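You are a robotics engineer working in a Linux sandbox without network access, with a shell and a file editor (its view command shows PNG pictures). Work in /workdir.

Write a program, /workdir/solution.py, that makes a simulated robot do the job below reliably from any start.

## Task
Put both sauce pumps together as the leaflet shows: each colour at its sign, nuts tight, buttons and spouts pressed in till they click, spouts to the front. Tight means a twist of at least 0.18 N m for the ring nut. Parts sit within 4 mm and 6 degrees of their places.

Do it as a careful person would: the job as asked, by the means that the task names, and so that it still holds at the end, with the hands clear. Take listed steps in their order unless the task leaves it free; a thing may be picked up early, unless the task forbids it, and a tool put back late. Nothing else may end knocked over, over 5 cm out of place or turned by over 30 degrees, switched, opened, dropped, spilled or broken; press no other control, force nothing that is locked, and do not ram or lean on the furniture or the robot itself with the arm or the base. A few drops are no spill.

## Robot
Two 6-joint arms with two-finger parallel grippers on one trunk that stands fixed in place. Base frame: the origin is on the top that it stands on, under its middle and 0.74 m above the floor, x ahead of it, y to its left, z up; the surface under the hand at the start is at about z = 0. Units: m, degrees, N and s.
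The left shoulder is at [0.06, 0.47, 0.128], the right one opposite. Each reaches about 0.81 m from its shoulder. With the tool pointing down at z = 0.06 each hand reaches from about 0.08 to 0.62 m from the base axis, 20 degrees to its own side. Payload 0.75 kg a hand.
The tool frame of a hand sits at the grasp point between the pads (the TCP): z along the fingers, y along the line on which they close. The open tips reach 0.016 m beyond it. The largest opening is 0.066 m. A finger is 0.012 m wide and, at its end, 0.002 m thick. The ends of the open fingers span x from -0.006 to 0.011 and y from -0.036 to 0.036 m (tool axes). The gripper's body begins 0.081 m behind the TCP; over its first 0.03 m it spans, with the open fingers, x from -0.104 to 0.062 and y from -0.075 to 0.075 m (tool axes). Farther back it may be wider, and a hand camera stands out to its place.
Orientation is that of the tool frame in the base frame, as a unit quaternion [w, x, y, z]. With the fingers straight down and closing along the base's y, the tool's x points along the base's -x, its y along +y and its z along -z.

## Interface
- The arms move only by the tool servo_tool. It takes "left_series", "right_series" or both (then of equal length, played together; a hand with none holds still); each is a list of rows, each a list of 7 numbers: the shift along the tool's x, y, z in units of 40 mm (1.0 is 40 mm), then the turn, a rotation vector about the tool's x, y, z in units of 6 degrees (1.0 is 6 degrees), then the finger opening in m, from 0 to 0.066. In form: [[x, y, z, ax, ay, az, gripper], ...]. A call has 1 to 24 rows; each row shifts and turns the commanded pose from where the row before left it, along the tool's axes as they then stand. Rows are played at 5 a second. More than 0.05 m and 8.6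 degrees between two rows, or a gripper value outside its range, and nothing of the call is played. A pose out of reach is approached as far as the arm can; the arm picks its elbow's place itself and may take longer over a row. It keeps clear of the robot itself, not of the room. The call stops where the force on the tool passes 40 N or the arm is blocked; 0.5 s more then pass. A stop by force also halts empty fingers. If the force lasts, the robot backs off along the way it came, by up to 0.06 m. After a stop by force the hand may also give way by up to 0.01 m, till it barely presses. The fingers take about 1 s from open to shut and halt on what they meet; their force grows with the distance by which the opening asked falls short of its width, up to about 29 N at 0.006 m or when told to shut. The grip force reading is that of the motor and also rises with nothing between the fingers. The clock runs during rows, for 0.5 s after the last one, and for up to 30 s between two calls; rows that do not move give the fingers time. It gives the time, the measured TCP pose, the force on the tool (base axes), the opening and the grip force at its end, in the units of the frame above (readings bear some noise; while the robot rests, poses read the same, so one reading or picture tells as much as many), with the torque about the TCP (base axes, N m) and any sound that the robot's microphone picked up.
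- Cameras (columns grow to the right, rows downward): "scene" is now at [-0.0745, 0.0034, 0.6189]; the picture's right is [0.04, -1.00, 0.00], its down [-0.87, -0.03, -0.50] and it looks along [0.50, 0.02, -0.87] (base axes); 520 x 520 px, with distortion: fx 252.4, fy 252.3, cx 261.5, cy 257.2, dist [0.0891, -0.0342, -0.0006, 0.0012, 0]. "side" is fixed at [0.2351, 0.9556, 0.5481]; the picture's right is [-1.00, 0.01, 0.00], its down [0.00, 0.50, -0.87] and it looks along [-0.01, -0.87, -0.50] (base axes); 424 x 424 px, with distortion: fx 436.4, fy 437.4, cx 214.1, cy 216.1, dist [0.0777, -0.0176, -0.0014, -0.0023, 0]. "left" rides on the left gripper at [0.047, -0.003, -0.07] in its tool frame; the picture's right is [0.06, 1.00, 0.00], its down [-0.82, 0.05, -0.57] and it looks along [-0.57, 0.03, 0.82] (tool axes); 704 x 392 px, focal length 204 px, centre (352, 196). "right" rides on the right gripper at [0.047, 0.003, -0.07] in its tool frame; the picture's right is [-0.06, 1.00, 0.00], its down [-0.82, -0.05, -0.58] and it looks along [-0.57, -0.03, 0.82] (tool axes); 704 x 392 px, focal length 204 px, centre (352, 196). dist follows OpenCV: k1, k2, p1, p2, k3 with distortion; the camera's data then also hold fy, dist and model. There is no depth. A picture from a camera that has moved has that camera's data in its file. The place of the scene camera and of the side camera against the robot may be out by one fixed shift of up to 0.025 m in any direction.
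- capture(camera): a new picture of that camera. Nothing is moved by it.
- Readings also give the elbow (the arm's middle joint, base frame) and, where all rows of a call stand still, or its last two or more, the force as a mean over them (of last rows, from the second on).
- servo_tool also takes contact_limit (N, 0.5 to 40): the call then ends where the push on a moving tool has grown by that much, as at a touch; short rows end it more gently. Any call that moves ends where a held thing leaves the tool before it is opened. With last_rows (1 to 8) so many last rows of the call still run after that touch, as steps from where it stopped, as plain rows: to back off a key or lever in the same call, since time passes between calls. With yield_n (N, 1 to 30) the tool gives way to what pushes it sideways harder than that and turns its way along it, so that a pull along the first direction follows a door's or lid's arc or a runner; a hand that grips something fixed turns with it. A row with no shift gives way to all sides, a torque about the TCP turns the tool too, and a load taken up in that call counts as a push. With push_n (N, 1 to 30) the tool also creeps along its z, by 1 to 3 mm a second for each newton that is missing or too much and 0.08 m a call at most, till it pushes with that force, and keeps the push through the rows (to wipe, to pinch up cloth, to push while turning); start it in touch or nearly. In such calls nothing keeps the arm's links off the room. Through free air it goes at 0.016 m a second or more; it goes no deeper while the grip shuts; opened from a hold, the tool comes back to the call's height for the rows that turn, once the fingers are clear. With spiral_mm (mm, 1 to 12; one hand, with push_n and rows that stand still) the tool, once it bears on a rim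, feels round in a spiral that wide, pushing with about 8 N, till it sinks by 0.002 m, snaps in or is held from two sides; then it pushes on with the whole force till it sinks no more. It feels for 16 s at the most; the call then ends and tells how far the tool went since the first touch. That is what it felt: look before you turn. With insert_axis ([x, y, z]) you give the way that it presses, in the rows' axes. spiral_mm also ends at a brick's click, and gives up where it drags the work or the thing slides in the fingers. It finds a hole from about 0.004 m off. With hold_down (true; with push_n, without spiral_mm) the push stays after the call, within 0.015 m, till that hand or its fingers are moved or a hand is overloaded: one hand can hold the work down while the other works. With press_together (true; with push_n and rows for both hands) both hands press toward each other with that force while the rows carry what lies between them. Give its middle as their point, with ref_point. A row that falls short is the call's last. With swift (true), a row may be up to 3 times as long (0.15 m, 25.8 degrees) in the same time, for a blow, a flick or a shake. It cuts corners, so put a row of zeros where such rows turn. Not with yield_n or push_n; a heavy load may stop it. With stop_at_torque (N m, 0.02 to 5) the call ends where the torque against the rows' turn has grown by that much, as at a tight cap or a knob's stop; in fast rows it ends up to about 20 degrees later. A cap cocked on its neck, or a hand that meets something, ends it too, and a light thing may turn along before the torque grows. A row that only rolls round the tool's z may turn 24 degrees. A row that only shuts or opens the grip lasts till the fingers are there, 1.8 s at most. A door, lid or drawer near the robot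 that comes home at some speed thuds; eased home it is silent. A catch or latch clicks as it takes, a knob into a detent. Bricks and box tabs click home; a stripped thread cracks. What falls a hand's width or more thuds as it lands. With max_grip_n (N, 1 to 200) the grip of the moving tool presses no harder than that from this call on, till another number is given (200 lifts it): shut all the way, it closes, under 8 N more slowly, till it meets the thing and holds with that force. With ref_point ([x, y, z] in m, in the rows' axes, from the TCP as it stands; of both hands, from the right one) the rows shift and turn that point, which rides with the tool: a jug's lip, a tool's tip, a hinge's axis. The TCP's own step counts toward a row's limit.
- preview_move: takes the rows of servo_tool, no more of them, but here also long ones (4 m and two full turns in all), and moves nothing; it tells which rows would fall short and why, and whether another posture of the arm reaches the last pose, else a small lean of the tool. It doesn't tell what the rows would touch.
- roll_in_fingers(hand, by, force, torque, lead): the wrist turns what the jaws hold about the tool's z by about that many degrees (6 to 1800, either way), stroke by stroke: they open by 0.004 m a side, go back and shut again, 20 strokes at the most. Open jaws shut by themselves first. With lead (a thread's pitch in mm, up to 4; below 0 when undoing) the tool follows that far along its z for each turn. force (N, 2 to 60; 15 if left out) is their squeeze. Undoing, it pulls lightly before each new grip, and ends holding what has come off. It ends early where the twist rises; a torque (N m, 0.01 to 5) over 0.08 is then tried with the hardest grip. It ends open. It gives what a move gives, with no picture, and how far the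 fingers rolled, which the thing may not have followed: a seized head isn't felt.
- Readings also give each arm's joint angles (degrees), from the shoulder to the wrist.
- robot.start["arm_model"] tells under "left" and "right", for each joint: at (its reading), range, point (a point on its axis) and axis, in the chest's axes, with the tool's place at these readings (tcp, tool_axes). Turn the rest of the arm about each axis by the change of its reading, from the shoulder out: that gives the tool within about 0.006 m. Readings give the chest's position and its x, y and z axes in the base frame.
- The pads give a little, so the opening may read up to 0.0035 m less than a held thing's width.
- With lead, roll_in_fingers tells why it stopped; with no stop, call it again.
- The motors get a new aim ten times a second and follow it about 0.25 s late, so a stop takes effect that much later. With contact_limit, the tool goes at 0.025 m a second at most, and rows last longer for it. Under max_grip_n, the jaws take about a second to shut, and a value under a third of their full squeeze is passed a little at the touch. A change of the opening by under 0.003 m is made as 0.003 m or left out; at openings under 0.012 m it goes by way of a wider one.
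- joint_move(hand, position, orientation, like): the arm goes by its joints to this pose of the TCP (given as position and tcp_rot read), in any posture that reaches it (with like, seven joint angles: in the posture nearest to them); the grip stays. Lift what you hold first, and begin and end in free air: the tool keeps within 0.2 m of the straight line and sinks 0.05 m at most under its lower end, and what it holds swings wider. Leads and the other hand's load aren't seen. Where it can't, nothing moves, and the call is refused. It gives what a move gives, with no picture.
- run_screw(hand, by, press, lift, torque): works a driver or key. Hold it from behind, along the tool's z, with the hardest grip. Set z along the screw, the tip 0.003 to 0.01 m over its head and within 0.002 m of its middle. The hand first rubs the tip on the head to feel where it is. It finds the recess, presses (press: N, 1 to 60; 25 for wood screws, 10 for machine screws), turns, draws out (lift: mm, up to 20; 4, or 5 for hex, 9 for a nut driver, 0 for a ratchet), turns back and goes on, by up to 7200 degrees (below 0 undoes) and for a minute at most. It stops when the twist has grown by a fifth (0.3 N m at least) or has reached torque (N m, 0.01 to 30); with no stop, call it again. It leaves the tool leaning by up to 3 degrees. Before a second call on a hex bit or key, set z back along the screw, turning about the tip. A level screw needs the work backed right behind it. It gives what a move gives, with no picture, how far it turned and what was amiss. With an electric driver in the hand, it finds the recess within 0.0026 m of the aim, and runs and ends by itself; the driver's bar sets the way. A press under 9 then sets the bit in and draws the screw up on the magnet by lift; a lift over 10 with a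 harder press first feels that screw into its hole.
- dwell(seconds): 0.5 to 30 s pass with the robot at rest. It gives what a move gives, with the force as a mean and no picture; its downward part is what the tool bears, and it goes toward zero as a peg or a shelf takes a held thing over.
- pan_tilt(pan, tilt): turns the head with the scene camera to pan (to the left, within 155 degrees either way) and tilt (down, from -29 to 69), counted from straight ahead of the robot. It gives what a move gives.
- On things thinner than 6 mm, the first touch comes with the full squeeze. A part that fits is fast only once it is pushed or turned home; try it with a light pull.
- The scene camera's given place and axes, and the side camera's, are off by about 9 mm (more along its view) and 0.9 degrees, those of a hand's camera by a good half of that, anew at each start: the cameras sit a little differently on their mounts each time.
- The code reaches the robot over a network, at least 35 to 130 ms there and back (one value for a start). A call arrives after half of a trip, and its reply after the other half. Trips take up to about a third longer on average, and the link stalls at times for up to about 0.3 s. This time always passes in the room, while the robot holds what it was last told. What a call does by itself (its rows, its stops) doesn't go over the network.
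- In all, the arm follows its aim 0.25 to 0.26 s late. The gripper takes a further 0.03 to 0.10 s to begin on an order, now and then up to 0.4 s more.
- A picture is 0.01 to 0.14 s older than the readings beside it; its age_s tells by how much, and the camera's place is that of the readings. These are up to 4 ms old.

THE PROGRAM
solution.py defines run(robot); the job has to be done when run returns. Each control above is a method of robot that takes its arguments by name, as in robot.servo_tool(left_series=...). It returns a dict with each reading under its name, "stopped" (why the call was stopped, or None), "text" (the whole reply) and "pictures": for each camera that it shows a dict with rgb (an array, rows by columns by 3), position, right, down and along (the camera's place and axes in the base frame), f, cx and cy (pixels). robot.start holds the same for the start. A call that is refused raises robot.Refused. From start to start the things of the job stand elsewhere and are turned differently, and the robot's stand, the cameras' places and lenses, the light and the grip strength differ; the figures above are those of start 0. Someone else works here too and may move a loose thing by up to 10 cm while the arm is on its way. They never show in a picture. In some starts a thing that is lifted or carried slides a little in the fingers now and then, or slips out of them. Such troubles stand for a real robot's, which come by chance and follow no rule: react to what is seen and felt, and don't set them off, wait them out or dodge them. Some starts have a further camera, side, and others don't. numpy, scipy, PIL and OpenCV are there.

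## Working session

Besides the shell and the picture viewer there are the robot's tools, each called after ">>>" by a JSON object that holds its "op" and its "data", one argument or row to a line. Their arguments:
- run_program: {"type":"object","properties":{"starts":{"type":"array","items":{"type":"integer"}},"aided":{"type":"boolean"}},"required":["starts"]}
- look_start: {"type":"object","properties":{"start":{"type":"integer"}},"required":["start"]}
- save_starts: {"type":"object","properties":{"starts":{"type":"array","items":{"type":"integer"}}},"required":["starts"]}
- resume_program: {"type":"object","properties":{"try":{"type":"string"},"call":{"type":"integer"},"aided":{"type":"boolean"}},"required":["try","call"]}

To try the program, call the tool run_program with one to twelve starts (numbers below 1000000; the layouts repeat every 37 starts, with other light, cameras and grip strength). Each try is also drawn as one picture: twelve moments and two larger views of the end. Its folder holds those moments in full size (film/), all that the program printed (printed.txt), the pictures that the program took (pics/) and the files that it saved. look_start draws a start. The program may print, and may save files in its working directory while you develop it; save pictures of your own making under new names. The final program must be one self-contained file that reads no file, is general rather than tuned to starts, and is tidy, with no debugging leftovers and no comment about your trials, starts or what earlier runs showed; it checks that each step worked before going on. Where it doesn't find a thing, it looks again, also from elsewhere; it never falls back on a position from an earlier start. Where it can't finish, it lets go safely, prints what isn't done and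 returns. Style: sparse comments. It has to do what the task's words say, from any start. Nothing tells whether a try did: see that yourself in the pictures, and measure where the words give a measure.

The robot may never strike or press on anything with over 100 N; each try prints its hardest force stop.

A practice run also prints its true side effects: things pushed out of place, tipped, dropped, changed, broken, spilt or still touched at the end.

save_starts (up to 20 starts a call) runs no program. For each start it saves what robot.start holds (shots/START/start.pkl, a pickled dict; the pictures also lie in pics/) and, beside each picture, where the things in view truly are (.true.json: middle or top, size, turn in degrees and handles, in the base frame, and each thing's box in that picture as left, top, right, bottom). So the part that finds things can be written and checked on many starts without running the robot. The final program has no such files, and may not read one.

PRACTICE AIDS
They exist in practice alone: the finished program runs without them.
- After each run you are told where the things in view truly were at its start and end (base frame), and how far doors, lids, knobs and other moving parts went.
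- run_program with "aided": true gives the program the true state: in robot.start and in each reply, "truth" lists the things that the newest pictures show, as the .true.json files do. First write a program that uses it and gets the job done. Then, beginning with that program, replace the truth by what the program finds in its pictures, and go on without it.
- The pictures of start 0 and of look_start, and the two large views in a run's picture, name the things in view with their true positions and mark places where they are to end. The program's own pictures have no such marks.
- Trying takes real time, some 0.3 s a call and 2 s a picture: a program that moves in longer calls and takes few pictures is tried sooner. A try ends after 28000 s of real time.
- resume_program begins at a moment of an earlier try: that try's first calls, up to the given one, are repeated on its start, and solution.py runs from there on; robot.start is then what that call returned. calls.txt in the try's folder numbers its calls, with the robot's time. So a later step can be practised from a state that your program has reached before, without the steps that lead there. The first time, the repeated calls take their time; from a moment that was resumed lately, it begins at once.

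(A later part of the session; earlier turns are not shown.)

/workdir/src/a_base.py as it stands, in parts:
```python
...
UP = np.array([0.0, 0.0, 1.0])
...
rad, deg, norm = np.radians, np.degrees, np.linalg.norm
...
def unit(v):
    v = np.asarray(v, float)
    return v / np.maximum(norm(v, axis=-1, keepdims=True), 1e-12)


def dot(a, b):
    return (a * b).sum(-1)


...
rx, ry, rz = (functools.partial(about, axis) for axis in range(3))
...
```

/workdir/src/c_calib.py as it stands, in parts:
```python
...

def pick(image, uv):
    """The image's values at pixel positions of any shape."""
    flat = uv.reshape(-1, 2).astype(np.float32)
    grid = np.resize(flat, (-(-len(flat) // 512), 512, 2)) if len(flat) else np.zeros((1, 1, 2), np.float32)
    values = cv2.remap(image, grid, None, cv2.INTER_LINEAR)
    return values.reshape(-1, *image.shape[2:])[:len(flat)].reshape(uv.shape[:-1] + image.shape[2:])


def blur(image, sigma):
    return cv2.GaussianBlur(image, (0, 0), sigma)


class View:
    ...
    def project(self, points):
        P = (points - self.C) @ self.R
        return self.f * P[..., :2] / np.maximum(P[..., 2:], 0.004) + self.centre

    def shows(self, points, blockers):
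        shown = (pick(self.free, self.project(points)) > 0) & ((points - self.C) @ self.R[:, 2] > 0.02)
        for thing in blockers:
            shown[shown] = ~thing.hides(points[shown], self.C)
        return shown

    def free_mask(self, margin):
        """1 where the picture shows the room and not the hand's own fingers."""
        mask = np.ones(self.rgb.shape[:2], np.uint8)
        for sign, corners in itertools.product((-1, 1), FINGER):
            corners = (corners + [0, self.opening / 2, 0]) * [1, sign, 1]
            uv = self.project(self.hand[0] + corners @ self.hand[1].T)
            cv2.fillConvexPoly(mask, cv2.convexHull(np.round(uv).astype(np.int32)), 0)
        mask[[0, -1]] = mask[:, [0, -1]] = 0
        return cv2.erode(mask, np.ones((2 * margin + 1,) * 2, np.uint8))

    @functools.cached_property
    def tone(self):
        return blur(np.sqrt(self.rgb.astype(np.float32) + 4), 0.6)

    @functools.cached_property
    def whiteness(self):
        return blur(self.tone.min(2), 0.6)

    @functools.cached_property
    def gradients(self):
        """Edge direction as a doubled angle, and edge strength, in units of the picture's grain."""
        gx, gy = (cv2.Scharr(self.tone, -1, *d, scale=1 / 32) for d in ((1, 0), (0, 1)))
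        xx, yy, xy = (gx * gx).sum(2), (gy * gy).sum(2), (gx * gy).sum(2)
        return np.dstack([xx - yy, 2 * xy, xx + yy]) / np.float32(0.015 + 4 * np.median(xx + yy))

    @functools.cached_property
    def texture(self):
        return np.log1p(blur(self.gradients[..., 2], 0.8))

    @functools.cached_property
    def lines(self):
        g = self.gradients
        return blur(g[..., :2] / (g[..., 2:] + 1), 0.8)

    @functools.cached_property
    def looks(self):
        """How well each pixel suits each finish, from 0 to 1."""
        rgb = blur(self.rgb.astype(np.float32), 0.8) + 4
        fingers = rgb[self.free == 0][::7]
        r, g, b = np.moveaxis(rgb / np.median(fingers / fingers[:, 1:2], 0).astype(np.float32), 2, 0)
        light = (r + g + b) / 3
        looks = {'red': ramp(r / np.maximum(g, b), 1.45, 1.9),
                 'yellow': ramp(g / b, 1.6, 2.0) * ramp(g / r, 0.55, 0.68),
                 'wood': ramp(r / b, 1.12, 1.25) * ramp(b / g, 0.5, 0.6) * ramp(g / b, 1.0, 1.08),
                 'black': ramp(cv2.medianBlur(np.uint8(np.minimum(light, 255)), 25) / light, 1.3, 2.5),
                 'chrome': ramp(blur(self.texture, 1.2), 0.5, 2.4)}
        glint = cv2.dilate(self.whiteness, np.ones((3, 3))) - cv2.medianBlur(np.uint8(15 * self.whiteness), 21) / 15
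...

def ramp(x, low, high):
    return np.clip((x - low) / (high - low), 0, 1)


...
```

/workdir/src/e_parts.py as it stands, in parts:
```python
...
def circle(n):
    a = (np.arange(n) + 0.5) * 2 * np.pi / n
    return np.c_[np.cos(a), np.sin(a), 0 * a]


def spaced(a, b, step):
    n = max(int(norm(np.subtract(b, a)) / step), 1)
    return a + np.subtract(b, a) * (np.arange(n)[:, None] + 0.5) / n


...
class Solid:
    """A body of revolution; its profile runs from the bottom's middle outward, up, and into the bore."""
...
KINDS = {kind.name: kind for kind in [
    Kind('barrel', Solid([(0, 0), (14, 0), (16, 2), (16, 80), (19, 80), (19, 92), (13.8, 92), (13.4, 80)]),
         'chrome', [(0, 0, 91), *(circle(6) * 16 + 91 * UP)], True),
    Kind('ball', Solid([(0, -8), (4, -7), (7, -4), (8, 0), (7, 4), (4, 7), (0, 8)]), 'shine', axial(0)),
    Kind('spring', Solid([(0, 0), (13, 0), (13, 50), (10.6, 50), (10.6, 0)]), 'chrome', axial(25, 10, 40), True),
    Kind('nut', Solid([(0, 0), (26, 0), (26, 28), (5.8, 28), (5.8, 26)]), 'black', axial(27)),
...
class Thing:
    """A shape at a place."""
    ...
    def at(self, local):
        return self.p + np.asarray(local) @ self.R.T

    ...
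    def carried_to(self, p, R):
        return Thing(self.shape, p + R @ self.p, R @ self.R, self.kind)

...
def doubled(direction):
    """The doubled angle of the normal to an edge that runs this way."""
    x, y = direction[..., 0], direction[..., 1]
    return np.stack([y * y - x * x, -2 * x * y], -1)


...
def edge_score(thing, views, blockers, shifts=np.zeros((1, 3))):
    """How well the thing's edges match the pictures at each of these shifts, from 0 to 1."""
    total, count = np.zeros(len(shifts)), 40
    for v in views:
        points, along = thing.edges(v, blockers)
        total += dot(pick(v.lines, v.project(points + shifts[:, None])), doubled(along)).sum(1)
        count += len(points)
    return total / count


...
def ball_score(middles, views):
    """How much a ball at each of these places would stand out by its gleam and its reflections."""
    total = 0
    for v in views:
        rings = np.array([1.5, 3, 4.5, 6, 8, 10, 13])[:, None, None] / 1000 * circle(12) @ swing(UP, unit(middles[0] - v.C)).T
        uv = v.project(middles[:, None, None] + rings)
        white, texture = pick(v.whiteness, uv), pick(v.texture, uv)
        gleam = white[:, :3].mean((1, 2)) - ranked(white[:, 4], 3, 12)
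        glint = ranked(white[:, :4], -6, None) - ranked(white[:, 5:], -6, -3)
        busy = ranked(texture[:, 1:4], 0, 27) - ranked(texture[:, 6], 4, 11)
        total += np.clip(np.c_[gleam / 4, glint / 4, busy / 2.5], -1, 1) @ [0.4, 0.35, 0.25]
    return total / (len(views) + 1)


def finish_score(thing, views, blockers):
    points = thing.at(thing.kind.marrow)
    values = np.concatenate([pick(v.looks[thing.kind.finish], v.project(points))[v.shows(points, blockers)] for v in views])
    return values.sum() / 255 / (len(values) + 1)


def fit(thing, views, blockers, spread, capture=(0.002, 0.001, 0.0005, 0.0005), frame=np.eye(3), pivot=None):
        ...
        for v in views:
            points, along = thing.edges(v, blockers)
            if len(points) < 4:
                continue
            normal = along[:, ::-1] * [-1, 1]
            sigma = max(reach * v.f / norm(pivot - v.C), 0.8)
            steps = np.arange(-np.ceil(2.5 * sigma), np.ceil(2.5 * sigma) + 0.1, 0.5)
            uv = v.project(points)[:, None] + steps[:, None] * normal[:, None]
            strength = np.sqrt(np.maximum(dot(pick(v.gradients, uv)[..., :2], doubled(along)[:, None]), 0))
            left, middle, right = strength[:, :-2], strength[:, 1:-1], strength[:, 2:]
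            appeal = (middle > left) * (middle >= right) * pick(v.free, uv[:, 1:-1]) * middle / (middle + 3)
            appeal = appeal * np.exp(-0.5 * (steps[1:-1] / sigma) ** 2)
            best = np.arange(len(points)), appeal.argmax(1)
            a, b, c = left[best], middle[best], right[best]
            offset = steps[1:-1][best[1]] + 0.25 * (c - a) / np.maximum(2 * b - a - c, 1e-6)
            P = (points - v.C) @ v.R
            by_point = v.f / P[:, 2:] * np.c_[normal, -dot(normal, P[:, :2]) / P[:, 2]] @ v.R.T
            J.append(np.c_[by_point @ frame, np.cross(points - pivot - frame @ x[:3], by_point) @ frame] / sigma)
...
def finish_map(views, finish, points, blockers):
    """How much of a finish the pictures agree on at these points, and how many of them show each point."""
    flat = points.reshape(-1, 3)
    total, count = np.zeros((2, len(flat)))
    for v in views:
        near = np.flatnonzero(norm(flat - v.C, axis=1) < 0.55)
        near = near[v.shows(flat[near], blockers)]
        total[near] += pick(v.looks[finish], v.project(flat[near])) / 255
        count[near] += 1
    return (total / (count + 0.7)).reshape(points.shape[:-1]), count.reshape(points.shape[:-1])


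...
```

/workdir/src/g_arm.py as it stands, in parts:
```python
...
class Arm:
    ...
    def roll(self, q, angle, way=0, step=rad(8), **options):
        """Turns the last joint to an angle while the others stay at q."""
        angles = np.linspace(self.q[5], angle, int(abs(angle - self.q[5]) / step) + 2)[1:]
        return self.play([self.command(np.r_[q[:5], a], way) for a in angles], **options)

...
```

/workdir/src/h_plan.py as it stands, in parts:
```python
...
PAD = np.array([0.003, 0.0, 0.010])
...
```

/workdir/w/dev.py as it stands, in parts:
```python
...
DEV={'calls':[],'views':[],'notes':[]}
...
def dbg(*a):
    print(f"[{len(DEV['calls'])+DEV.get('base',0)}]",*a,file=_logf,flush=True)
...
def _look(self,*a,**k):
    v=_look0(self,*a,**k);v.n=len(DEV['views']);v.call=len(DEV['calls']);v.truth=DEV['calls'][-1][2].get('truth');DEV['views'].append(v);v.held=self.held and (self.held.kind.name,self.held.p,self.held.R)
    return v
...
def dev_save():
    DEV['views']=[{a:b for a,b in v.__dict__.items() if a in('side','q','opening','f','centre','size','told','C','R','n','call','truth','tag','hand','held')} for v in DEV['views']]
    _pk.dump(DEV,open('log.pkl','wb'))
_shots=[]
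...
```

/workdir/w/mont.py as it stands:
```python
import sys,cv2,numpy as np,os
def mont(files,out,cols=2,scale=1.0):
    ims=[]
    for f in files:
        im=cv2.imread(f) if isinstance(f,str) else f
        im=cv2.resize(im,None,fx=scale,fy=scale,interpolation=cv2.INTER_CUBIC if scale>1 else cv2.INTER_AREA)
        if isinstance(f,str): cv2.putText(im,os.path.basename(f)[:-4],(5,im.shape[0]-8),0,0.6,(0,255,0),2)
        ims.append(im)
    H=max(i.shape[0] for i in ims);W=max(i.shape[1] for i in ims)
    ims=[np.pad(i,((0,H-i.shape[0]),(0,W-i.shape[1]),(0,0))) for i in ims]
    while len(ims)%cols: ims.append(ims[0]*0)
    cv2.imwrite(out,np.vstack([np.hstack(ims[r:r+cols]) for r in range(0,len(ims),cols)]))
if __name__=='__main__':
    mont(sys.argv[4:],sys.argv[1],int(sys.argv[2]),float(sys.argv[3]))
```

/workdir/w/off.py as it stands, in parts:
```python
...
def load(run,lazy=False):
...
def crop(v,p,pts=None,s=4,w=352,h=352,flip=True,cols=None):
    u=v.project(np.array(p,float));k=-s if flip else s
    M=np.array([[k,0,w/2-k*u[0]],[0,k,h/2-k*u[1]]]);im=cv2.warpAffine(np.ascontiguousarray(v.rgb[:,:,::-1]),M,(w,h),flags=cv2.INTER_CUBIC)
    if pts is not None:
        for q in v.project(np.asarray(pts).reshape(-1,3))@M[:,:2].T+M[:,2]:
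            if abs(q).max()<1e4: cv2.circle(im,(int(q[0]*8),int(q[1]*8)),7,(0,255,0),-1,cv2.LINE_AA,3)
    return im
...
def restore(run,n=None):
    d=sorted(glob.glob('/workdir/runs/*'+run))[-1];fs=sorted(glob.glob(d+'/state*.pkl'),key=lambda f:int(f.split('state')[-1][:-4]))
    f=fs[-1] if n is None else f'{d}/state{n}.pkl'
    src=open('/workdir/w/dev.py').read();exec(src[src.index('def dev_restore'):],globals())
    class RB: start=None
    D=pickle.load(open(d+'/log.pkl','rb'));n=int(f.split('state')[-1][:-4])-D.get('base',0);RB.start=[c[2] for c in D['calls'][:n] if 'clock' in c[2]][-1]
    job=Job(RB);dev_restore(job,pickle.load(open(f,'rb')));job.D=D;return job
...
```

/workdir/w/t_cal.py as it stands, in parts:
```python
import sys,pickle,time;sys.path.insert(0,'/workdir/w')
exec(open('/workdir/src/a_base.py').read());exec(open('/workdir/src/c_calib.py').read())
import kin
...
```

```bash
cd /workdir; export OMP_NUM_THREADS=1
python3 - <<'X'
s=open('src/c_calib.py').read()
old=s[s.index('def pick('):s.index('def blur(')]
new='''def packed(image):
    """Fixed-point form of an image, which pick reads back."""
    return np.int16(np.clip(256 * image, -32000, 32000))


def pick(image, uv):
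    """The image's values at pixel positions of any shape."""
    flat = uv.reshape(-1, 2).astype(np.float32)
    grid = np.resize(flat, (-(-len(flat) // 512), 512, 2)) if len(flat) else np.zeros((1, 1, 2), np.float32)
    values = cv2.remap(image, grid, None, cv2.INTER_LINEAR).reshape(-1, *image.shape[2:])[:len(flat)]
    return values.reshape(uv.shape[:-1] + image.shape[2:]) / np.float32(256 if image.dtype == np.int16 else 1)


'''
s=s.replace(old,new)
old=s[s.index("    @functools.cached_property\n    def tone"):s.index("def ramp(")]
new='''    @functools.cached_property
    def maps(self):
        """Edges (their direction as a doubled angle, their strength against the grain), brightness and texture,
        and how well each pixel suits each finish, from 0 to 255."""
        tone = blur(np.sqrt(self.rgb.astype(np.float32) + 4), 0.6)
        gx, gy = (cv2.Scharr(tone, -1, *d, scale=1 / 32) for d in ((1, 0), (0, 1)))
        xx, yy, xy = (gx * gx).sum(2), (gy * gy).sum(2), (gx * gy).sum(2)
        grain = np.float32(0.015 + 4 * np.median(xx + yy))
        edges, power = np.dstack([xx - yy, 2 * xy]) / grain, (xx + yy)[..., None] / grain
        white, texture = blur(tone.min(2), 0.6), np.log1p(blur(power, 0.8))
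        rgb = blur(self.rgb.astype(np.float32), 0.8) + 4
        fingers = rgb[self.free == 0][::7]
        r, g, b = np.moveaxis(rgb / np.median(fingers / fingers[:, 1:2], 0).astype(np.float32), 2, 0)
        light, chrome = (r + g + b) / 3, ramp(blur(texture, 1.2), 0.5, 2.4)
        glint = cv2.dilate(white, np.ones((3, 3))) - cv2.medianBlur(np.uint8(15 * white), 21) / np.float32(15)
        finishes = {'red': ramp(r / np.maximum(g, b), 1.45, 1.9),
                    'yellow': ramp(g / b, 1.6, 2.0) * ramp(g / r, 0.55, 0.68),
                    'wood': ramp(r / b, 1.12, 1.25) * ramp(b / g, 0.5, 0.6) * ramp(g / b, 1.0, 1.08),
                    'black': ramp(cv2.medianBlur(np.uint8(np.minimum(light, 255)), 25) / light, 1.3, 2.5),
                    'chrome': chrome, 'shine': chrome * ramp(blur(glint, 1.2), 0.5, 3)}
        return {'edges': packed(edges / np.sqrt(power + 1e-6)), 'lines': packed(blur(edges / (power + 1), 0.8)),
                'white': packed(white), 'texture': packed(texture),
                **{finish: np.uint8(255 * share) for finish, share in finishes.items()}}

    def read(self, name, points):
        return pick(self.maps[name], self.project(points))


'''
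s=s.replace(old,new)
open('src/c_calib.py','w').write(s)
s=open('src/e_parts.py').read()
s=s.replace("dot(pick(v.lines, v.project(points + shifts[:, None])), doubled(along))","dot(v.read('lines', points + shifts[:, None]), doubled(along))")
s=s.replace("""        uv = v.project(middles[:, None, None] + rings)
        white, texture = pick(v.whiteness, uv), pick(v.texture, uv)
""","""        white, texture = (v.read(name, middles[:, None, None] + rings) for name in ('white', 'texture'))
""")
s=s.replace("pick(v.looks[thing.kind.finish], v.project(points))","v.read(thing.kind.finish, points)")
s=s.replace("pick(v.looks[finish], v.project(flat[near]))","v.read(finish, flat[near])")
s=s.replace("""            strength = np.sqrt(np.maximum(dot(pick(v.gradients, uv)[..., :2], doubled(along)[:, None]), 0))
""","""            edges = pick(v.maps['edges'], uv)
            strength = np.sqrt(np.maximum(dot(edges, doubled(along)[:, None]), 0) * norm(edges, axis=2))
""")
open('src/e_parts.py','w').write(s)
s=open('w/dev.py').read()
s=s.replace("DEV['views'].append(v);v.held=self.held and (self.held.kind.name,self.held.p,self.held.R)","v.held=self.held and (self.held.kind.name,self.held.p,self.held.R);DEV['views'].append({a:b for a,b in v.__dict__.items() if a in('side','q','opening','f','centre','size','told','C','R','n','call','truth','tag','hand','held')})")
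a=s.index("    DEV['views']=[{a:b");b=s.index("    _pk.dump(DEV,open('log.pkl'")
s=s[:a]+"    import resource;dbg('MEM',resource.getrusage(0).ru_maxrss//1024,'CPU %.0f'%_tm.process_time())\n"+s[b:]
open('w/dev.py','w').write(s)
X
cat > w/t_track.py <<'X'
exec(open('w/off.py').read())
def surface(shape):
    if isinstance(shape,Tube):
        d=unit(np.random.default_rng(0).normal(size=(400,3)));sp=np.vstack([np.linspace(a,b,3) for a,b in zip(shape.spine,shape.spine[1:])])
        return np.vstack([(sp[:,None]+d*shape.radius).reshape(-1,3),surface(Solid([(0,13.5),(9,13.5),(9,24),(5,24)]))])
    c=np.c_[shape.r,shape.z];return np.vstack([circle(int(6+r*9000))*r+z*UP for a,b in zip(c,c[1:]) for r,z in spaced(a,b,0.0007)])
def skin(t,v):
    P=t.at(surface(t.shape));P=P[np.argsort(norm(P-v.C,axis=1))]
    P=P[np.unique(np.round(v.project(P)/2.5)@[1,4096],return_index=True)[1]]
    return P[v.shows(P,[])]
def feats(v):
    g=v.maps['white'].astype(np.float32)/256;d=g-blur(g,3);d=d/np.sqrt(blur(d*d,3)+.05)
    return np.dstack([v.maps['lines'].astype(np.float32)/256,d*.5])
def ncc(a,b):
    a=a-a.mean(-2,keepdims=True);b=b-b.mean(-2,keepdims=True);return (a*b).sum((-1,-2))/np.sqrt((a*a).sum((-1,-2))*(b*b).sum((-1,-2)))
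if __name__=='__main__':
  for run in sys.argv[1:]:
    D,V=load(run,lazy=True);prev=None
    for v in V[34:]:
        if not v.held: prev=None;continue
        v.rgb=cv2.imread(v.file)[:,:,::-1].copy();v.free=v.free_mask(2);F=feats(v);K=KINDS[v.held[0]];p,R=v.hand
        if prev is None:
            t=Thing(K.shape,v.held[1],v.held[2],K).carried_to(p,R);P=skin(t,v);L=(P-p)@R;ref=pick(F,v.project(P));prev=1;print();print(v.call,K.name,len(P),end=': ');last=ref;del v.maps;continue
        S=grid(np.arange(-.012,.0121,.0015),[0],np.arange(-.009,.024,.0015)).reshape(-1,3);k=slice(0,None,max(len(L)//500,1));far=norm(S,axis=1)>.004
        sc=np.array([ncc(pick(F,v.project(p+(((L[k]-PAD)@ry(a).T+PAD)+S[:,None])@R.T)),ref[k]) for a in rad([-15,0,15])])
        now=pick(F,v.project(p+L@R.T))
        print('%.2f(%.2f %.2f|%.2f)/%.2f'%(ncc(now,ref),ncc(now[:,:2],ref[:,:2]),ncc(now[:,2:],ref[:,2:]),ncc(now,last),sc[:,far].max()),end=' ');last=now;del v.maps
X
python3 w/t_track.py 022_start0 022_start6 | cut -c1-200
```

```text
81 barrel 1696: 0.88(0.87 0.90|0.88)/0.54 0.57(0.63 0.46|0.66)/0.50 0.66(0.69 0.61|0.79)/0.46 0.63(0.67 0.56|0.82)/0.44 0.54(0.61 0.40|0.64)/0.56 
103 barrel 1218: 0.86(0.86 0.88|0.86)/0.63 0.67(0.66 0.71|0.60)/0.51 0.70(0.68 0.75|0.94)/0.51 0.63(0.62 0.66|0.85)/0.53 
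127 ball 141: 0.78(0.80 0.74|0.78)/0.74 0.29(0.30 0.27|0.26)/0.33 0.19(0.19 0.18|0.86)/0.31 
147 ball 196: 0.86(0.86 0.85|0.86)/0.84 0.40(0.47 0.20|0.47)/0.49 0.40(0.48 0.18|0.86)/0.49 
166 spring 774: 0.71(0.78 0.57|0.71)/0.53 0.35(0.55 -0.06|0.41)/0.45 0.32(0.53 -0.12|0.75)/0.48 0.47(0.59 0.22|0.71)/0.50 
190 spring 748: 0.70(0.80 0.52|0.70)/0.51 0.38(0.49 0.19|0.37)/0.41 0.32(0.51 -0.04|0.51)/0.43 0.42(0.54 0.21|0.71)/0.41 
211 yellow plunger 403: 0.94(0.95 0.91|0.94)/0.81 0.74(0.80 0.53|0.74)/0.68 0.72(0.83 0.35|0.81)/0.68 0.65(0.78 0.26|0.88)/0.68 0.72(0.83 0.39|0.88)/0.69 0.74(0.81 0.52|0.85)/0.72 
240 red plunger 516: 0.87(0.92 0.73|0.87)/0.67 0.59(0.71 0.24|0.59)/0.54 0.62(0.75 0.23|0.81)/0.58 0.64(0.76 0.31|0.79)/0.56 0.65(0.78 0.30|0.81)/0.58 0.65(0.76 0.35|0.85)/0.62 
275 nut 1963: 0.68(0.84 0.43|0.68)/0.54 0.43(0.59 0.18|0.63)/0.49 0.73(0.81 0.58|0.49)/0.51 0.62(0.72 0.41|0.72)/0.50 
295 nut 2678: 0.43(0.58 0.19|0.43)/0.27 0.19(0.30 0.02|0.37)/0.29 0.09(0.13 0.01|0.35)/0.30 0.21(0.35 -0.04|0.48)/0.32 
484 red button 989: 0.79(0.83 0.68|0.79)/0.74 0.83(0.84 0.80|0.80)/0.73 0.71(0.81 0.48|0.76)/0.64 0.75(0.82 0.59|0.92)/0.67 
508 yellow button 1354: 0.81(0.88 0.66|0.81)/0.50 0.34(0.49 0.11|0.38)/0.44 0.32(0.48 0.05|0.79)/0.41 0.34(0.51 0.05|0.84)/0.42 0.29(0.45 0.03|0.83)/0.41 0.23(0.37 -0.01|0.77)/0.44 
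537 spout 1040: 0.89(0.88 0.91|0.89)/0.73 0.34(0.33 0.37|0.37)/0.35 0.37(0.37 0.39|0.88)/0.38 0.35(0.33 0.38|0.84)/0.34 0.37(0.37 0.38|0.92)/0.37 0.31(0.27 0.39|0.69)/0.35 
569 spout 717: 0.78(0.77 0.82|0.78)/0.73 0.29(0.31 0.24|0.32)/0.31 0.31(0.37 0.17|0.71)/0.29 0.29(0.36 0.14|0.95)/0.30 0.25(0.34 0.03|0.82)/0.33 0.31(0.37 0.17|0.69)/0.32 0.28(0.33 0.15|0.94)/0.32 0.2
81 barrel 1213: 0.29(0.30 0.24|0.29)/0.78 0.14(0.15 0.11|0.34)/0.59 0.18(0.17 0.20|0.81)/0.60 0.18(0.17 0.20|0.75)/0.53 
105 barrel 1507: 0.85(0.85 0.86|0.85)/0.61 0.39(0.49 0.16|0.43)/0.44 0.39(0.48 0.19|0.83)/0.41 0.41(0.47 0.26|0.75)/0.40 
126 ball 192: 0.76(0.78 0.72|0.76)/0.77 0.51(0.54 0.42|0.45)/0.61 0.56(0.56 0.58|0.88)/0.63 
144 ball 115: 0.65(0.70 0.53|0.65)/0.83 0.40(0.30 0.61|0.44)/0.51 0.23(0.13 0.47|0.78)/0.42 
160 spring 654: 0.80(0.80 0.80|0.80)/0.60 0.52(0.60 0.40|0.55)/0.46 0.49(0.60 0.31|0.83)/0.46 0.35(0.55 0.02|0.25)/0.52 0.50(0.64 0.28|0.18)/0.52 
184 spring 928: 0.65(0.73 0.53|0.65)/0.52 0.45(0.60 0.18|0.39)/0.46 0.42(0.60 0.11|0.82)/0.45 0.47(0.60 0.26|0.66)/0.44 
206 yellow plunger 417: 0.89(0.92 0.82|0.89)/0.77 0.73(0.78 0.62|0.68)/0.67 0.40(0.53 0.06|0.46)/0.62 
```

```bash
cd /workdir; export OMP_NUM_THREADS=1; cat > w/t_slide.py <<'X'
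exec(open('w/off.py').read())
NM={'barrel':'pump barrel','ball':'valve ball','spring':'pump spring','nut':'ring nut','red button':'red pump button','yellow button':'yellow pump button'}
def true_of(v):
    T=v.truth;T=T['things'] if isinstance(T,dict) else T
    K=KINDS[v.held[0]];c=[.035,0,.0365] if K.name=='spout' else [0,0,(K.shape.height+K.shape.bottom)/2];e=v.held[1]+v.held[2]@c
    C=[(t,(np.array(t['centre'])-v.hand[0])@v.hand[1]) for t in T or [] if t['name']==NM.get(K.name,K.name)]
    if not C: return None
    t,x=min(C,key=lambda c:norm(c[1]-e));return t,x,e
if __name__=='__main__':
  for run in sys.argv[1:]:
    D,V=load(run,lazy=True);prev=None
    for v in V[34:]:
        if not v.held: prev=None;continue
        if prev is None: print();print(v.call,v.held[0][-6:],end=': ');prev=1
        r=true_of(v)
        if r: print('%.0f,%.0f,%.0f t%d'%(*(r[1]*1000),r[0]['tilt']),end=' | ')
X
python3 w/t_slide.py 022_start0 022_start6 022_start1| cut -c1-170; grep -h SLID runs/022_start*/dbg.txt | cut -c1-140; grep -c SLID runs/022_start*/dbg.txt
```

```text
81 barrel: 5,-2,46 t0 | 5,-2,46 t0 | 6,-3,46 t2 | 7,-3,46 t3 | 7,-3,47 t1 | 6,-3,47 t1 | 
103 barrel: -2,0,44 t0 | -2,-1,43 t1 | -1,3,48 t4 | -1,3,47 t2 | 1,3,47 t3 | 
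127 ball: -1,-3,11 t1 | -1,-3,11 t1 | -1,2,15 t10 | -1,2,14 t7 | 
147 ball: 1,1,12 t11 | 1,0,11 t11 | 3,-3,12 t11 | 3,-3,12 t12 | 
166 spring: -1,-2,15 t3 | -1,-1,16 t3 | -1,2,15 t2 | -1,1,15 t3 | -1,2,14 t3 | 
190 spring: -2,-4,16 t0 | -1,-3,15 t0 | -2,4,18 t1 | -2,4,18 t2 | -2,4,19 t4 | 
211 lunger: -3,1,20 t1 | -2,0,21 t1 | -1,-4,22 t2 | -2,-4,22 t2 | -2,-3,23 t2 | -2,-4,23 t3 | -2,-4,22 t5 | 
240 lunger: 2,-2,23 t2 | 3,-2,23 t2 | 4,-3,22 t3 | 4,-3,23 t1 | 4,-3,22 t2 | 3,-3,22 t2 | 3,-3,23 t3 | 
275 nut: 0,3,11 t0 | -0,3,11 t0 | -1,-0,15 t15 | -1,-0,13 t3 | -1,-0,13 t3 | 
295 nut: 4,-3,13 t0 | 5,-3,13 t0 | 2,-2,13 t15 | 3,-3,15 t1 | 3,-3,15 t1 | 
484 button: -1,3,9 t1 | -1,3,8 t1 | -1,3,12 t11 | -1,4,11 t2 | -2,4,11 t2 | 
508 button: 2,-3,12 t0 | 3,-3,12 t1 | 1,-0,12 t8 | 1,1,11 t0 | 1,1,11 t1 | 1,1,11 t0 | 1,0,11 t1 | 
537 spout: -27,1,8 t1 | -27,1,9 t1 | -29,4,8 t3 | -29,4,8 t2 | -30,3,8 t2 | -29,3,8 t2 | -30,4,6 t2 | 
569 spout: -33,2,10 t1 | -34,2,10 t1 | -40,4,13 t1 | -40,4,13 t2 | -40,5,13 t3 | -41,4,13 t3 | -39,5,13 t2 | -40,5,13 t3 | -40,6,15 t7 | 
81 barrel: 17,1,44 t1 | 19,1,53 t0 | 18,-1,55 t2 | 17,-1,55 t1 | 17,-1,55 t2 | 
105 barrel: 4,2,46 t1 | 5,2,46 t1 | 4,4,47 t3 | 3,4,48 t0 | 4,4,48 t3 | 
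126 ball: 3,-0,12 t0 | 3,2,13 t1 | 5,3,14 t12 | 5,3,15 t15 | 
144 ball: 7,4,14 t0 | 8,4,13 t0 | 6,0,14 t2 | 6,-0,15 t0 | 
160 spring: 8,2,19 t1 | 8,1,19 t1 | 5,-1,20 t1 | 6,-0,19 t2 | 6,-2,17 t4 | 6,-0,20 t5 | 
184 spring: 4,1,18 t2 | 3,1,17 t2 | 2,4,18 t1 | 3,4,18 t2 | 3,3,19 t4 | 
206 lunger: 10,-0,22 t1 | 9,0,22 t1 | 8,-1,23 t0 | 6,-1,22 t8 | 
81 barrel: 9,3,44 t1 | 9,4,44 t1 | 10,3,42 t2 | 10,3,42 t3 | 10,3,42 t1 | 10,4,43 t1 | 
104 barrel: 9,-4,45 t0 | 9,-3,45 t0 | 5,-5,46 t3 | 5,-5,45 t0 | 5,-5,46 t3 | 
124 ball: 2,5,13 t3 | 2,6,13 t3 | 10,-3,11 t4 | 10,-2,12 t4 | 
145 ball: 1,0,12 t38 | 1,0,12 t38 | 2,3,9 t48 | 3,3,9 t45 | 
163 spring: 3,4,15 t1 | 3,4,14 t0 | 3,3,12 t1 | 3,4,13 t1 | 3,4,12 t2 | 
188 spring: 9,-2,19 t0 | 10,-3,19 t0 | 8,-4,18 t2 | 8,-4,18 t1 | 8,-4,18 t2 | 
210 lunger: 3,3,22 t0 | 2,3,22 t0 | 3,3,20 t1 | 3,4,20 t2 | 3,4,20 t3 | 
236 lunger: 12,1,21 t0 | 12,0,21 t0 | 7,-4,23 t2 | 7,-4,23 t1 | 7,-3,22 t3 | 
259 nut: -1,7,11 t0 | -1,7,11 t0 | 7,-2,8 t14 | 8,-3,9 t1 | 8,-2,9 t0 | 
283 nut: 1,1,12 t0 | 1,0,12 t0 | 2,3,10 t15 | 3,3,10 t1 | 4,3,10 t1 | 
506 button: 3,-7,10 t0 | 3,-7,10 t0 | 7,-2,7 t11 | 7,-3,9 t1 | 7,-3,9 t2 | 7,-3,9 t2 | 8,-3,9 t3 | 8,-2,9 t2 | 7,-3,9 t2 | 7,-3,8 t2 | 7,-3,9 t3 | 7,-3,8 t3 | 8,-2,9 t9 |
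[557]   in hand SLID [ 1.84 -0.29  5.18] [ 0.18  2.1  -0.09] score [0.23 0.43 0.43 0.3  0.31] width 36.4
[83]   in hand SLID [ 2.18  1.06 12.41] [ 0.02  0.41 -0.05] score [0.3  0.49 0.37 0.5  0.32] width 36.7
[222]   in hand SLID [-9.83  0.26  5.68] [-0.11 -5.34  0.01] score [0.12 0.37 0.38 0.35 0.34] width 8.8
runs/022_start0/dbg.txt:0
runs/022_start1/dbg.txt:1
runs/022_start3/dbg.txt:0
runs/022_start5/dbg.txt:0
runs/022_start6/dbg.txt:2
runs/022_start9/dbg.txt:0
```

```bash
cd /workdir; export OMP_NUM_THREADS=1; cat > w/t2.py <<'X'
exec(open('w/off.py').read())
def heldviews(runs,name):
    for run in runs:
        D,V=load(run,lazy=True);first=None
        for v in V[34:]:
            if not v.held or name not in v.held[0]: first=None;continue
            first=first or v.held;v.rgb=cv2.imread(v.file)[:,:,::-1].copy();v.free=v.free_mask(2);K=KINDS[first[0]]
            v.at_grasp=first is v.held
            yield v,Thing(K.shape,first[1],first[2],K).carried_to(*v.hand)
            v.__dict__.pop('maps',0)
if __name__=='__main__':
  ims=[]
  for i,(v,t) in enumerate(heldviews(['022_start0','022_start6','022_start1'],'spring')):
    if i%4!=3 and i not in(0,): continue
    a=crop(v,t.at([0,0,.035]),t.edges(v,[])[0],s=2,w=230,h=260);rgb=v.rgb;v.rgb=np.dstack([np.uint8(np.clip(v.maps['texture']/256*45,0,255))]*3)
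    ims.append(np.hstack([a,crop(v,t.at([0,0,.035]),None,s=2,w=230,h=260)]));v.rgb=rgb
  mont(ims,'w/a.png',3,1)
X
python3 w/t2.py
```

```text
(no output)
```

View /workdir/w/a.png

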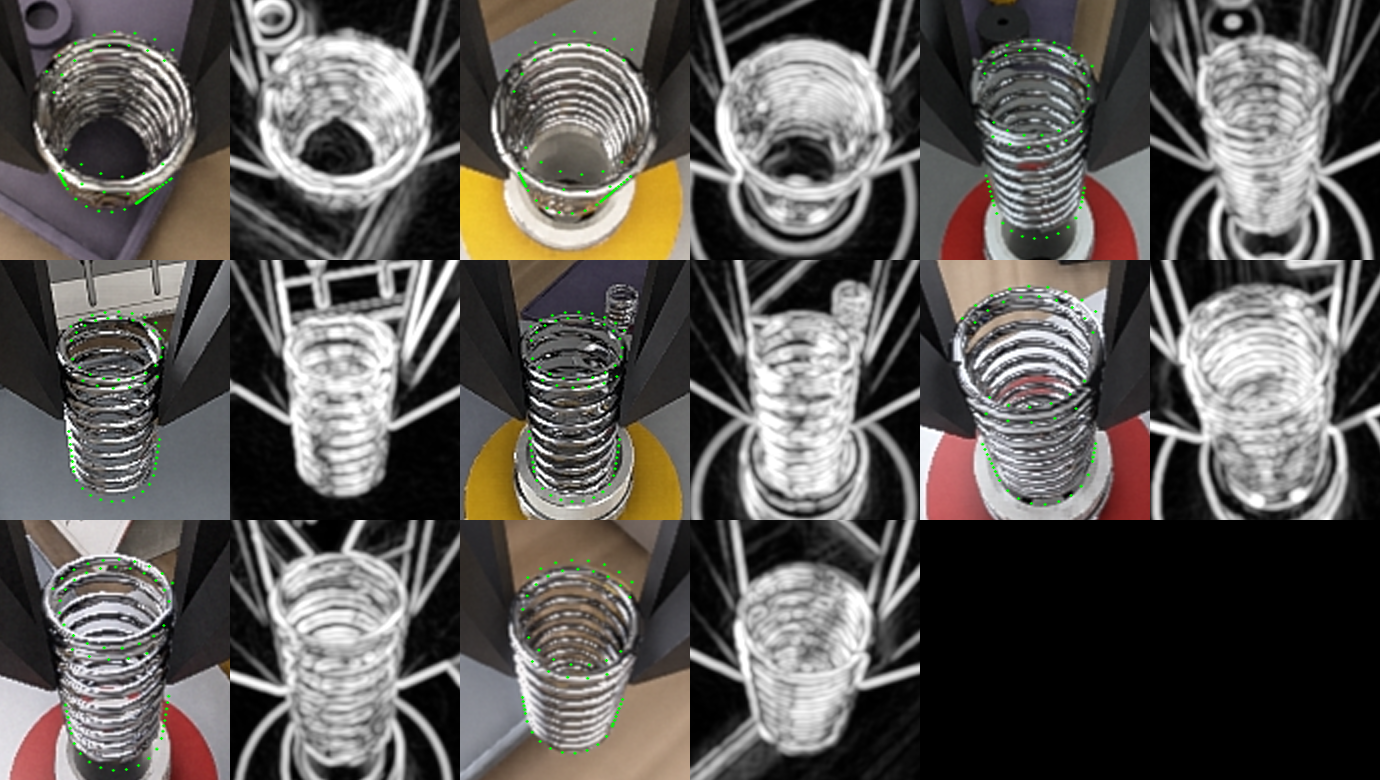

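```bash
cd /workdir; export OMP_NUM_THREADS=1; cat > w/t3.py <<'X'
exec(open('w/t2.py').read().split("if __name__")[0])
def coil_score(t,v,shifts):
    P=t.at(np.vstack([circle(36)*.0125+z*UP for z in np.linspace(.0007,.0493,9)]));uv=v.project(P)
    h=cv2.convexHull(uv.astype(np.float32),returnPoints=False)[:,0]
    O=np.vstack([spaced(P[a],P[b],.002) for a,b in zip(h,np.roll(h,1))]);u=v.project(O);tg=unit(np.roll(u,1,0)-np.roll(u,-1,0));n=tg[:,::-1]*[-1,1];n*=np.sign(dot(n,u-u.mean(0)))[:,None]
    U=v.project(O+shifts[:,None]);T=lambda k:np.minimum(pick(v.maps['texture'],U+k*n),CAP)
    return (np.minimum(T(-1),T(-5))-(T(4)+T(7))/2).mean(1)/CAP
CAP=3.5
xs,zs=np.arange(-.009,.0091,.001),np.arange(-.021,.0211,.001)
for v,t in heldviews(['022_start0','022_start6','022_start1'],'spring'):
    R=v.hand[1];d=-t.R[:,2];e=np.cross(R[:,1],d);S=grid(xs,[0],zs)[:,:,0];W=S[...,:1]*e+S[...,2:]*d;o=[]
    for sc in (coil_score(t,v,W.reshape(-1,3)),edge_score(t,[v],[],W.reshape(-1,3))):
        sc=sc.reshape(S.shape[:2]);i,j=np.unravel_index(sc.argmax(),sc.shape);far=norm(S-S[i,j],axis=2)>.0055
        o.append('best %3.0f %3.0f %.2f far %.2f zero %.2f'%(xs[i]*1000,zs[j]*1000,sc.max(),sc[far].max(),sc[9,21]))
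    print(v.call,'  |  '.join(o))
X
python3 w/t3.py
```

```text
Traceback (most recent call last):
  File "/workdir/w/t3.py", line 14, in <module>
    o.append('best %3.0f %3.0f %.2f far %.2f zero %.2f'%(xs[i]*1000,zs[j]*1000,sc.max(),sc[far].max(),sc[9,21]))
                                                                                                      ~~^^^^^^
IndexError: index 21 is out of bounds for axis 1 with size 1
```

```bash
cd /workdir; export OMP_NUM_THREADS=1; sed -i 's/grid(xs,\[0\],zs)\[:,:,0\]/grid(xs,[0],zs)[:,0]/' w/t3.py; python3 w/t3.py
```

```text
166 best   1  -1 0.43 far 0.34 zero 0.41  |  best  -0   8 0.35 far 0.35 zero 0.33
168 best   1  -1 0.51 far 0.41 zero 0.46  |  best  -0   3 0.38 far 0.36 zero 0.34
170 best   2  -2 0.32 far 0.24 zero 0.15  |  best   1  19 0.46 far 0.45 zero 0.30
175 best   2  -2 0.36 far 0.27 zero 0.15  |  best   4  20 0.39 far 0.38 zero 0.22
177 best   3  -5 0.25 far 0.21 zero 0.18  |  best   4  17 0.40 far 0.39 zero 0.26
190 best  -2   1 0.43 far 0.37 zero 0.38  |  best  -4  19 0.31 far 0.29 zero 0.24
192 best  -1   0 0.57 far 0.44 zero 0.52  |  best  -3   8 0.31 far 0.30 zero 0.18
194 best  -1  -1 0.50 far 0.38 zero 0.44  |  best   2  19 0.33 far 0.30 zero 0.15
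197 best  -1   1 0.36 far 0.32 zero 0.34  |  best  -4  16 0.35 far 0.33 zero 0.28
199 best  -2   0 0.40 far 0.32 zero 0.38  |  best  -7  21 0.32 far 0.32 zero 0.27
160 best  -0  -1 0.56 far 0.49 zero 0.55  |  best  -0   2 0.30 far 0.29 zero 0.28
162 best  -0  -1 0.53 far 0.50 zero 0.50  |  best  -3   4 0.26 far 0.25 zero 0.23
164 best  -0  -1 0.53 far 0.49 zero 0.52  |  best   4  21 0.26 far 0.26 zero 0.17
166 best   1  -2 0.53 far 0.47 zero 0.52  |  best  -4   4 0.26 far 0.26 zero 0.20
169 best  -1  -4 0.34 far 0.32 zero 0.27  |  best   3  -4 0.31 far 0.29 zero 0.28
171 best  -0  -1 0.35 far 0.31 zero 0.34  |  best  -6   8 0.29 far 0.28 zero 0.23
184 best  -0  -2 0.63 far 0.46 zero 0.59  |  best  -3  10 0.31 far 0.31 zero 0.30
186 best  -1   0 0.55 far 0.41 zero 0.49  |  best  -5  16 0.30 far 0.27 zero 0.16
188 best  -0  -1 0.42 far 0.35 zero 0.40  |  best  -1  14 0.34 far 0.33 zero 0.25
191 best   1  -2 0.47 far 0.39 zero 0.45  |  best  -1   8 0.35 far 0.33 zero 0.29
193 best   1  -1 0.42 far 0.32 zero 0.40  |  best  -0   7 0.37 far 0.35 zero 0.25
163 best   1  -2 0.58 far 0.46 zero 0.53  |  best  -3   4 0.32 far 0.30 zero 0.29
165 best  -0  -1 0.53 far 0.44 zero 0.51  |  best  -3   4 0.28 far 0.27 zero 0.24
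167 best  -1  -2 0.38 far 0.31 zero 0.29  |  best  -4   5 0.32 far 0.31 zero 0.21
173 best  -3  -1 0.26 far 0.24 zero 0.17  |  best   2  -3 0.32 far 0.30 zero 0.27
175 best  -4   2 0.23 far 0.19 zero 0.15  |  best   1   1 0.33 far 0.29 zero 0.28
188 best   1   0 0.48 far 0.42 zero 0.46  |  best  -2  12 0.36 far 0.35 zero 0.29
190 best  -0   1 0.57 far 0.48 zero 0.56  |  best  -3  13 0.34 far 0.31 zero 0.27
192 best   4  -5 0.32 far 0.28 zero 0.28  |  best  -1  17 0.33 far 0.33 zero 0.23
195 best   1   0 0.35 far 0.29 zero 0.33  |  best   9  -9 0.34 far 0.33 zero 0.19
197 best   3  -4 0.23 far 0.21 zero 0.22  |  best  -3  18 0.36 far 0.35 zero 0.23
```

```bash
cd /workdir; awk '/STEP spout/{n++} n==1' runs/022_start0/dbg.txt | cut -c1-130 | tail -18; grep -h "seated\|tight " runs/022_start*/dbg.txt | cut -d']' -f2- | sort | cut -c1-80 | grep -v "spring"; grep -h "DETOUR\|Trouble" runs/022_start*/dbg.txt | head; grep -A12 "tighten" runs/022_start5/dbg.txt | cut -c1-100 | grep -v EXTRA | head -24
```

```text
[539]   in hand [ 0.91 -0.17 -0.1 ] [-0.24  0.92  0.15] score [0.37 0.49 0.47 0.39 0.47] width 9.6
[543]   in hand [ 0.31  0.39 -1.24] [ 0.03 -0.85 -1.07] score [0.39 0.35 0.38 0.39 0.29] width 9.6
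[543]   stand moved [-0.36 -0.2  -0.36] score 0.43
[545]   hone [ 0.13 -0.25  2.29] lean 0.6
[546]   in hand [ 1.02 -0.15  0.02] [-0.    0.72  0.06] score [0.38 0.39 0.39 0.36 0.35] width 9.6
[548]   in hand [-0.33  0.34 -0.64] [-0.01 -0.31 -0.21] score [0.39 0.41 0.36 0.38 0.35] width 9.6
[548]   sunk [0.63 1.16 1.04] [-2.8 -9.5 -2.4]
[548]   BLOCKED
[550]   hone [ 0.25  0.07 -1.34] lean 1.6
[551]   in hand [ 0.12 -0.06 -0.09] [-0.1   0.48  0.07] score [0.38 0.39 0.38 0.39 0.32] width 9.6
[553]   in hand [-0.84  0.41 -0.95] [ 0.02 -1.51 -0.49] score [0.4  0.37 0.36 0.35 0.35] width 9.6
[553]   sunk [ 0.26 -2.24 -7.57] [-3.5 -8.6 -8.3]
[554]   EXTRA {'heard': 'snap'}
[554]   down [ 1.3  -0.6   7.17] [ 5.4  8.4 13.3]
[555]   press 0.006 124.96233963132019 [ 1.7  2.5 17. ]
[559]   stand moved [ 0.11 -0.06 -0.29] score 0.49
[559]   seated spout [0.43 0.43 0.43 0.43 0.44 0.44 0.44]
[559]    T spout [246. -88. 162.] yaw -9.0 tilt 0
   seated ball [0.03]
   seated ball [0.03]
   seated ball [0.05]
   seated ball [0.07]
   seated ball [0.07]
   seated ball [0.09]
   seated ball [0.09]
   seated ball [0.15]
   seated ball [0.1]
   seated barrel [0.44 0.46 0.48 0.48 0.47 0.45 0.43]
   seated barrel [0.46 0.49 0.49 0.47 0.42 0.38 0.33]
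   seated barrel [0.46 0.49 0.51 0.52 0.53 0.53 0.52]
   seated barrel [0.46 0.5  0.51 0.5  0.46 0.44 0.41]
   seated barrel [0.46 0.5  0.52 0.53 0.52 0.5  0.48]
   seated barrel [0.47 0.51 0.51 0.48 0.42 0.36 0.31]
   seated barrel [0.49 0.51 0.53 0.55 0.56 0.56 0.54]
   seated barrel [0.5  0.51 0.49 0.45 0.4  0.35 0.31]
   seated barrel [0.5  0.51 0.51 0.51 0.5  0.49 0.48]
   seated barrel [0.51 0.53 0.53 0.52 0.5  0.48 0.45]
   seated barrel [0.53 0.54 0.54 0.53 0.5  0.47 0.44]
   seated barrel [0.54 0.55 0.54 0.52 0.49 0.45 0.41]
   seated button [0.33 0.42 0.49 0.51 0.49 0.44 0.38]
   seated button [0.42 0.44 0.47 0.48 0.49 0.48 0.46]
   seated button [0.52 0.53 0.52 0.51 0.48 0.44 0.4 ]
   seated nut [0.26 0.28 0.32 0.34 0.36 0.36 0.36]
   seated nut [0.27 0.29 0.31 0.33 0.33 0.31 0.28]
   seated nut [0.28 0.31 0.34 0.35 0.35 0.35 0.33]
   seated nut [0.4  0.46 0.5  0.53 0.53 0.51 0.47]
   seated nut [0.41 0.45 0.49 0.52 0.52 0.51 0.48]
   seated nut [0.51 0.5  0.49 0.47 0.45 0.44 0.43]
   seated plunger [0.3  0.3  0.3  0.29 0.27 0.25 0.22]
   seated plunger [0.3  0.31 0.33 0.34 0.35 0.36 0.36]
   seated plunger [0.31 0.32 0.33 0.34 0.34 0.33 0.33]
   seated plunger [0.36 0.38 0.39 0.39 0.38 0.37 0.35]
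   seated plunger [0.36 0.38 0.39 0.41 0.42 0.43 0.44]
   seated plunger [0.38 0.38 0.39 0.39 0.39 0.38 0.37]
   seated spout [0.43 0.43 0.43 0.43 0.44 0.44 0.44]
   seated spout [0.47 0.48 0.48 0.48 0.49 0.49 0.49]
   tight [0.09 0.1  0.11 0.12 0.13 0.13 0.12]
   tight [0.25 0.26 0.27 0.28 0.29 0.31 0.33]
   tight [0.29 0.3  0.3  0.3  0.31 0.33 0.35]
   tight [0.29 0.3  0.32 0.34 0.35 0.38 0.41]
   tight [0.52 0.54 0.55 0.56 0.56 0.54 0.51]
   tight [0.54 0.56 0.57 0.57 0.56 0.54 0.5 ]
    raise Trouble('the part does not stay put in the fingers')
<run_path>.Trouble: the part does not stay put in the fingers
    raise Trouble('the seat is out of reach')
<run_path>.Trouble: the seat is out of reach
[390] tighten red right [-0.43 -0.41 -1.66] [58.17 38.86 43.01  1.22 98.31 -0.95] [-150.  150.]
[395]   stroke 299 [ 3.26  2.58 32.6 ] [ 0.35 -0.33  0.04] width 51.1
[402]   stroke 599 [ 3.5   3.81 23.73] [-0.19  0.17  0.01] width 51.3
[409]   stroke 898 [ 3.45  3.46 22.31] [-0.12  0.16  0.06] width 50.8
[415]   STOP servo_tool stopped in row 18 (right hand): the torque grew by the amount asked; the com
[415]   stroke 1131 [ 2.22  3.35 19.6 ] [-0.28  0.17 -0.23] width 50.9
[417]     cinch 82.4 0.25
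[418]     cinch 83.0 0.31
[419]     cinch 84.3 0.37
[420]     cinch 85.6 0.54
[425]   stand moved [ 1.15  1.   -0.03] score 0.56
[425]   tight [0.52 0.54 0.55 0.56 0.56 0.54 0.51]
--
[428] tighten yellow right [ 0.25 -0.12 -0.68] [70.3  22.56 70.41 -0.1  87.15  0.12] [-150.  150.]
[433]   stroke 300 [ 1.23 -0.97 28.45] [-0.33  0.26  0.05] width 50.8
[440]   stroke 600 [ 1.15 -0.73 25.32] [ 0.19 -0.02  0.07] width 50.8
[447]   stroke 900 [ 1.46 -1.49 21.92] [-0.37  0.3   0.01] width 50.8
[453]   STOP servo_tool stopped in row 15 (right hand): the torque grew by the amount asked; the com
[453]   stroke 1125 [ 2.15 -0.99 21.21] [-0.3  -0.01 -0.29] width 50.9
[455]     cinch 73.9 0.13
[456]     cinch 74.6 0.34
[457]     cinch 76.1 0.46
[458]     cinch 77.2 0.56
[463]   stand moved [ 0.43 -0.5  -0.03] score 0.52
```

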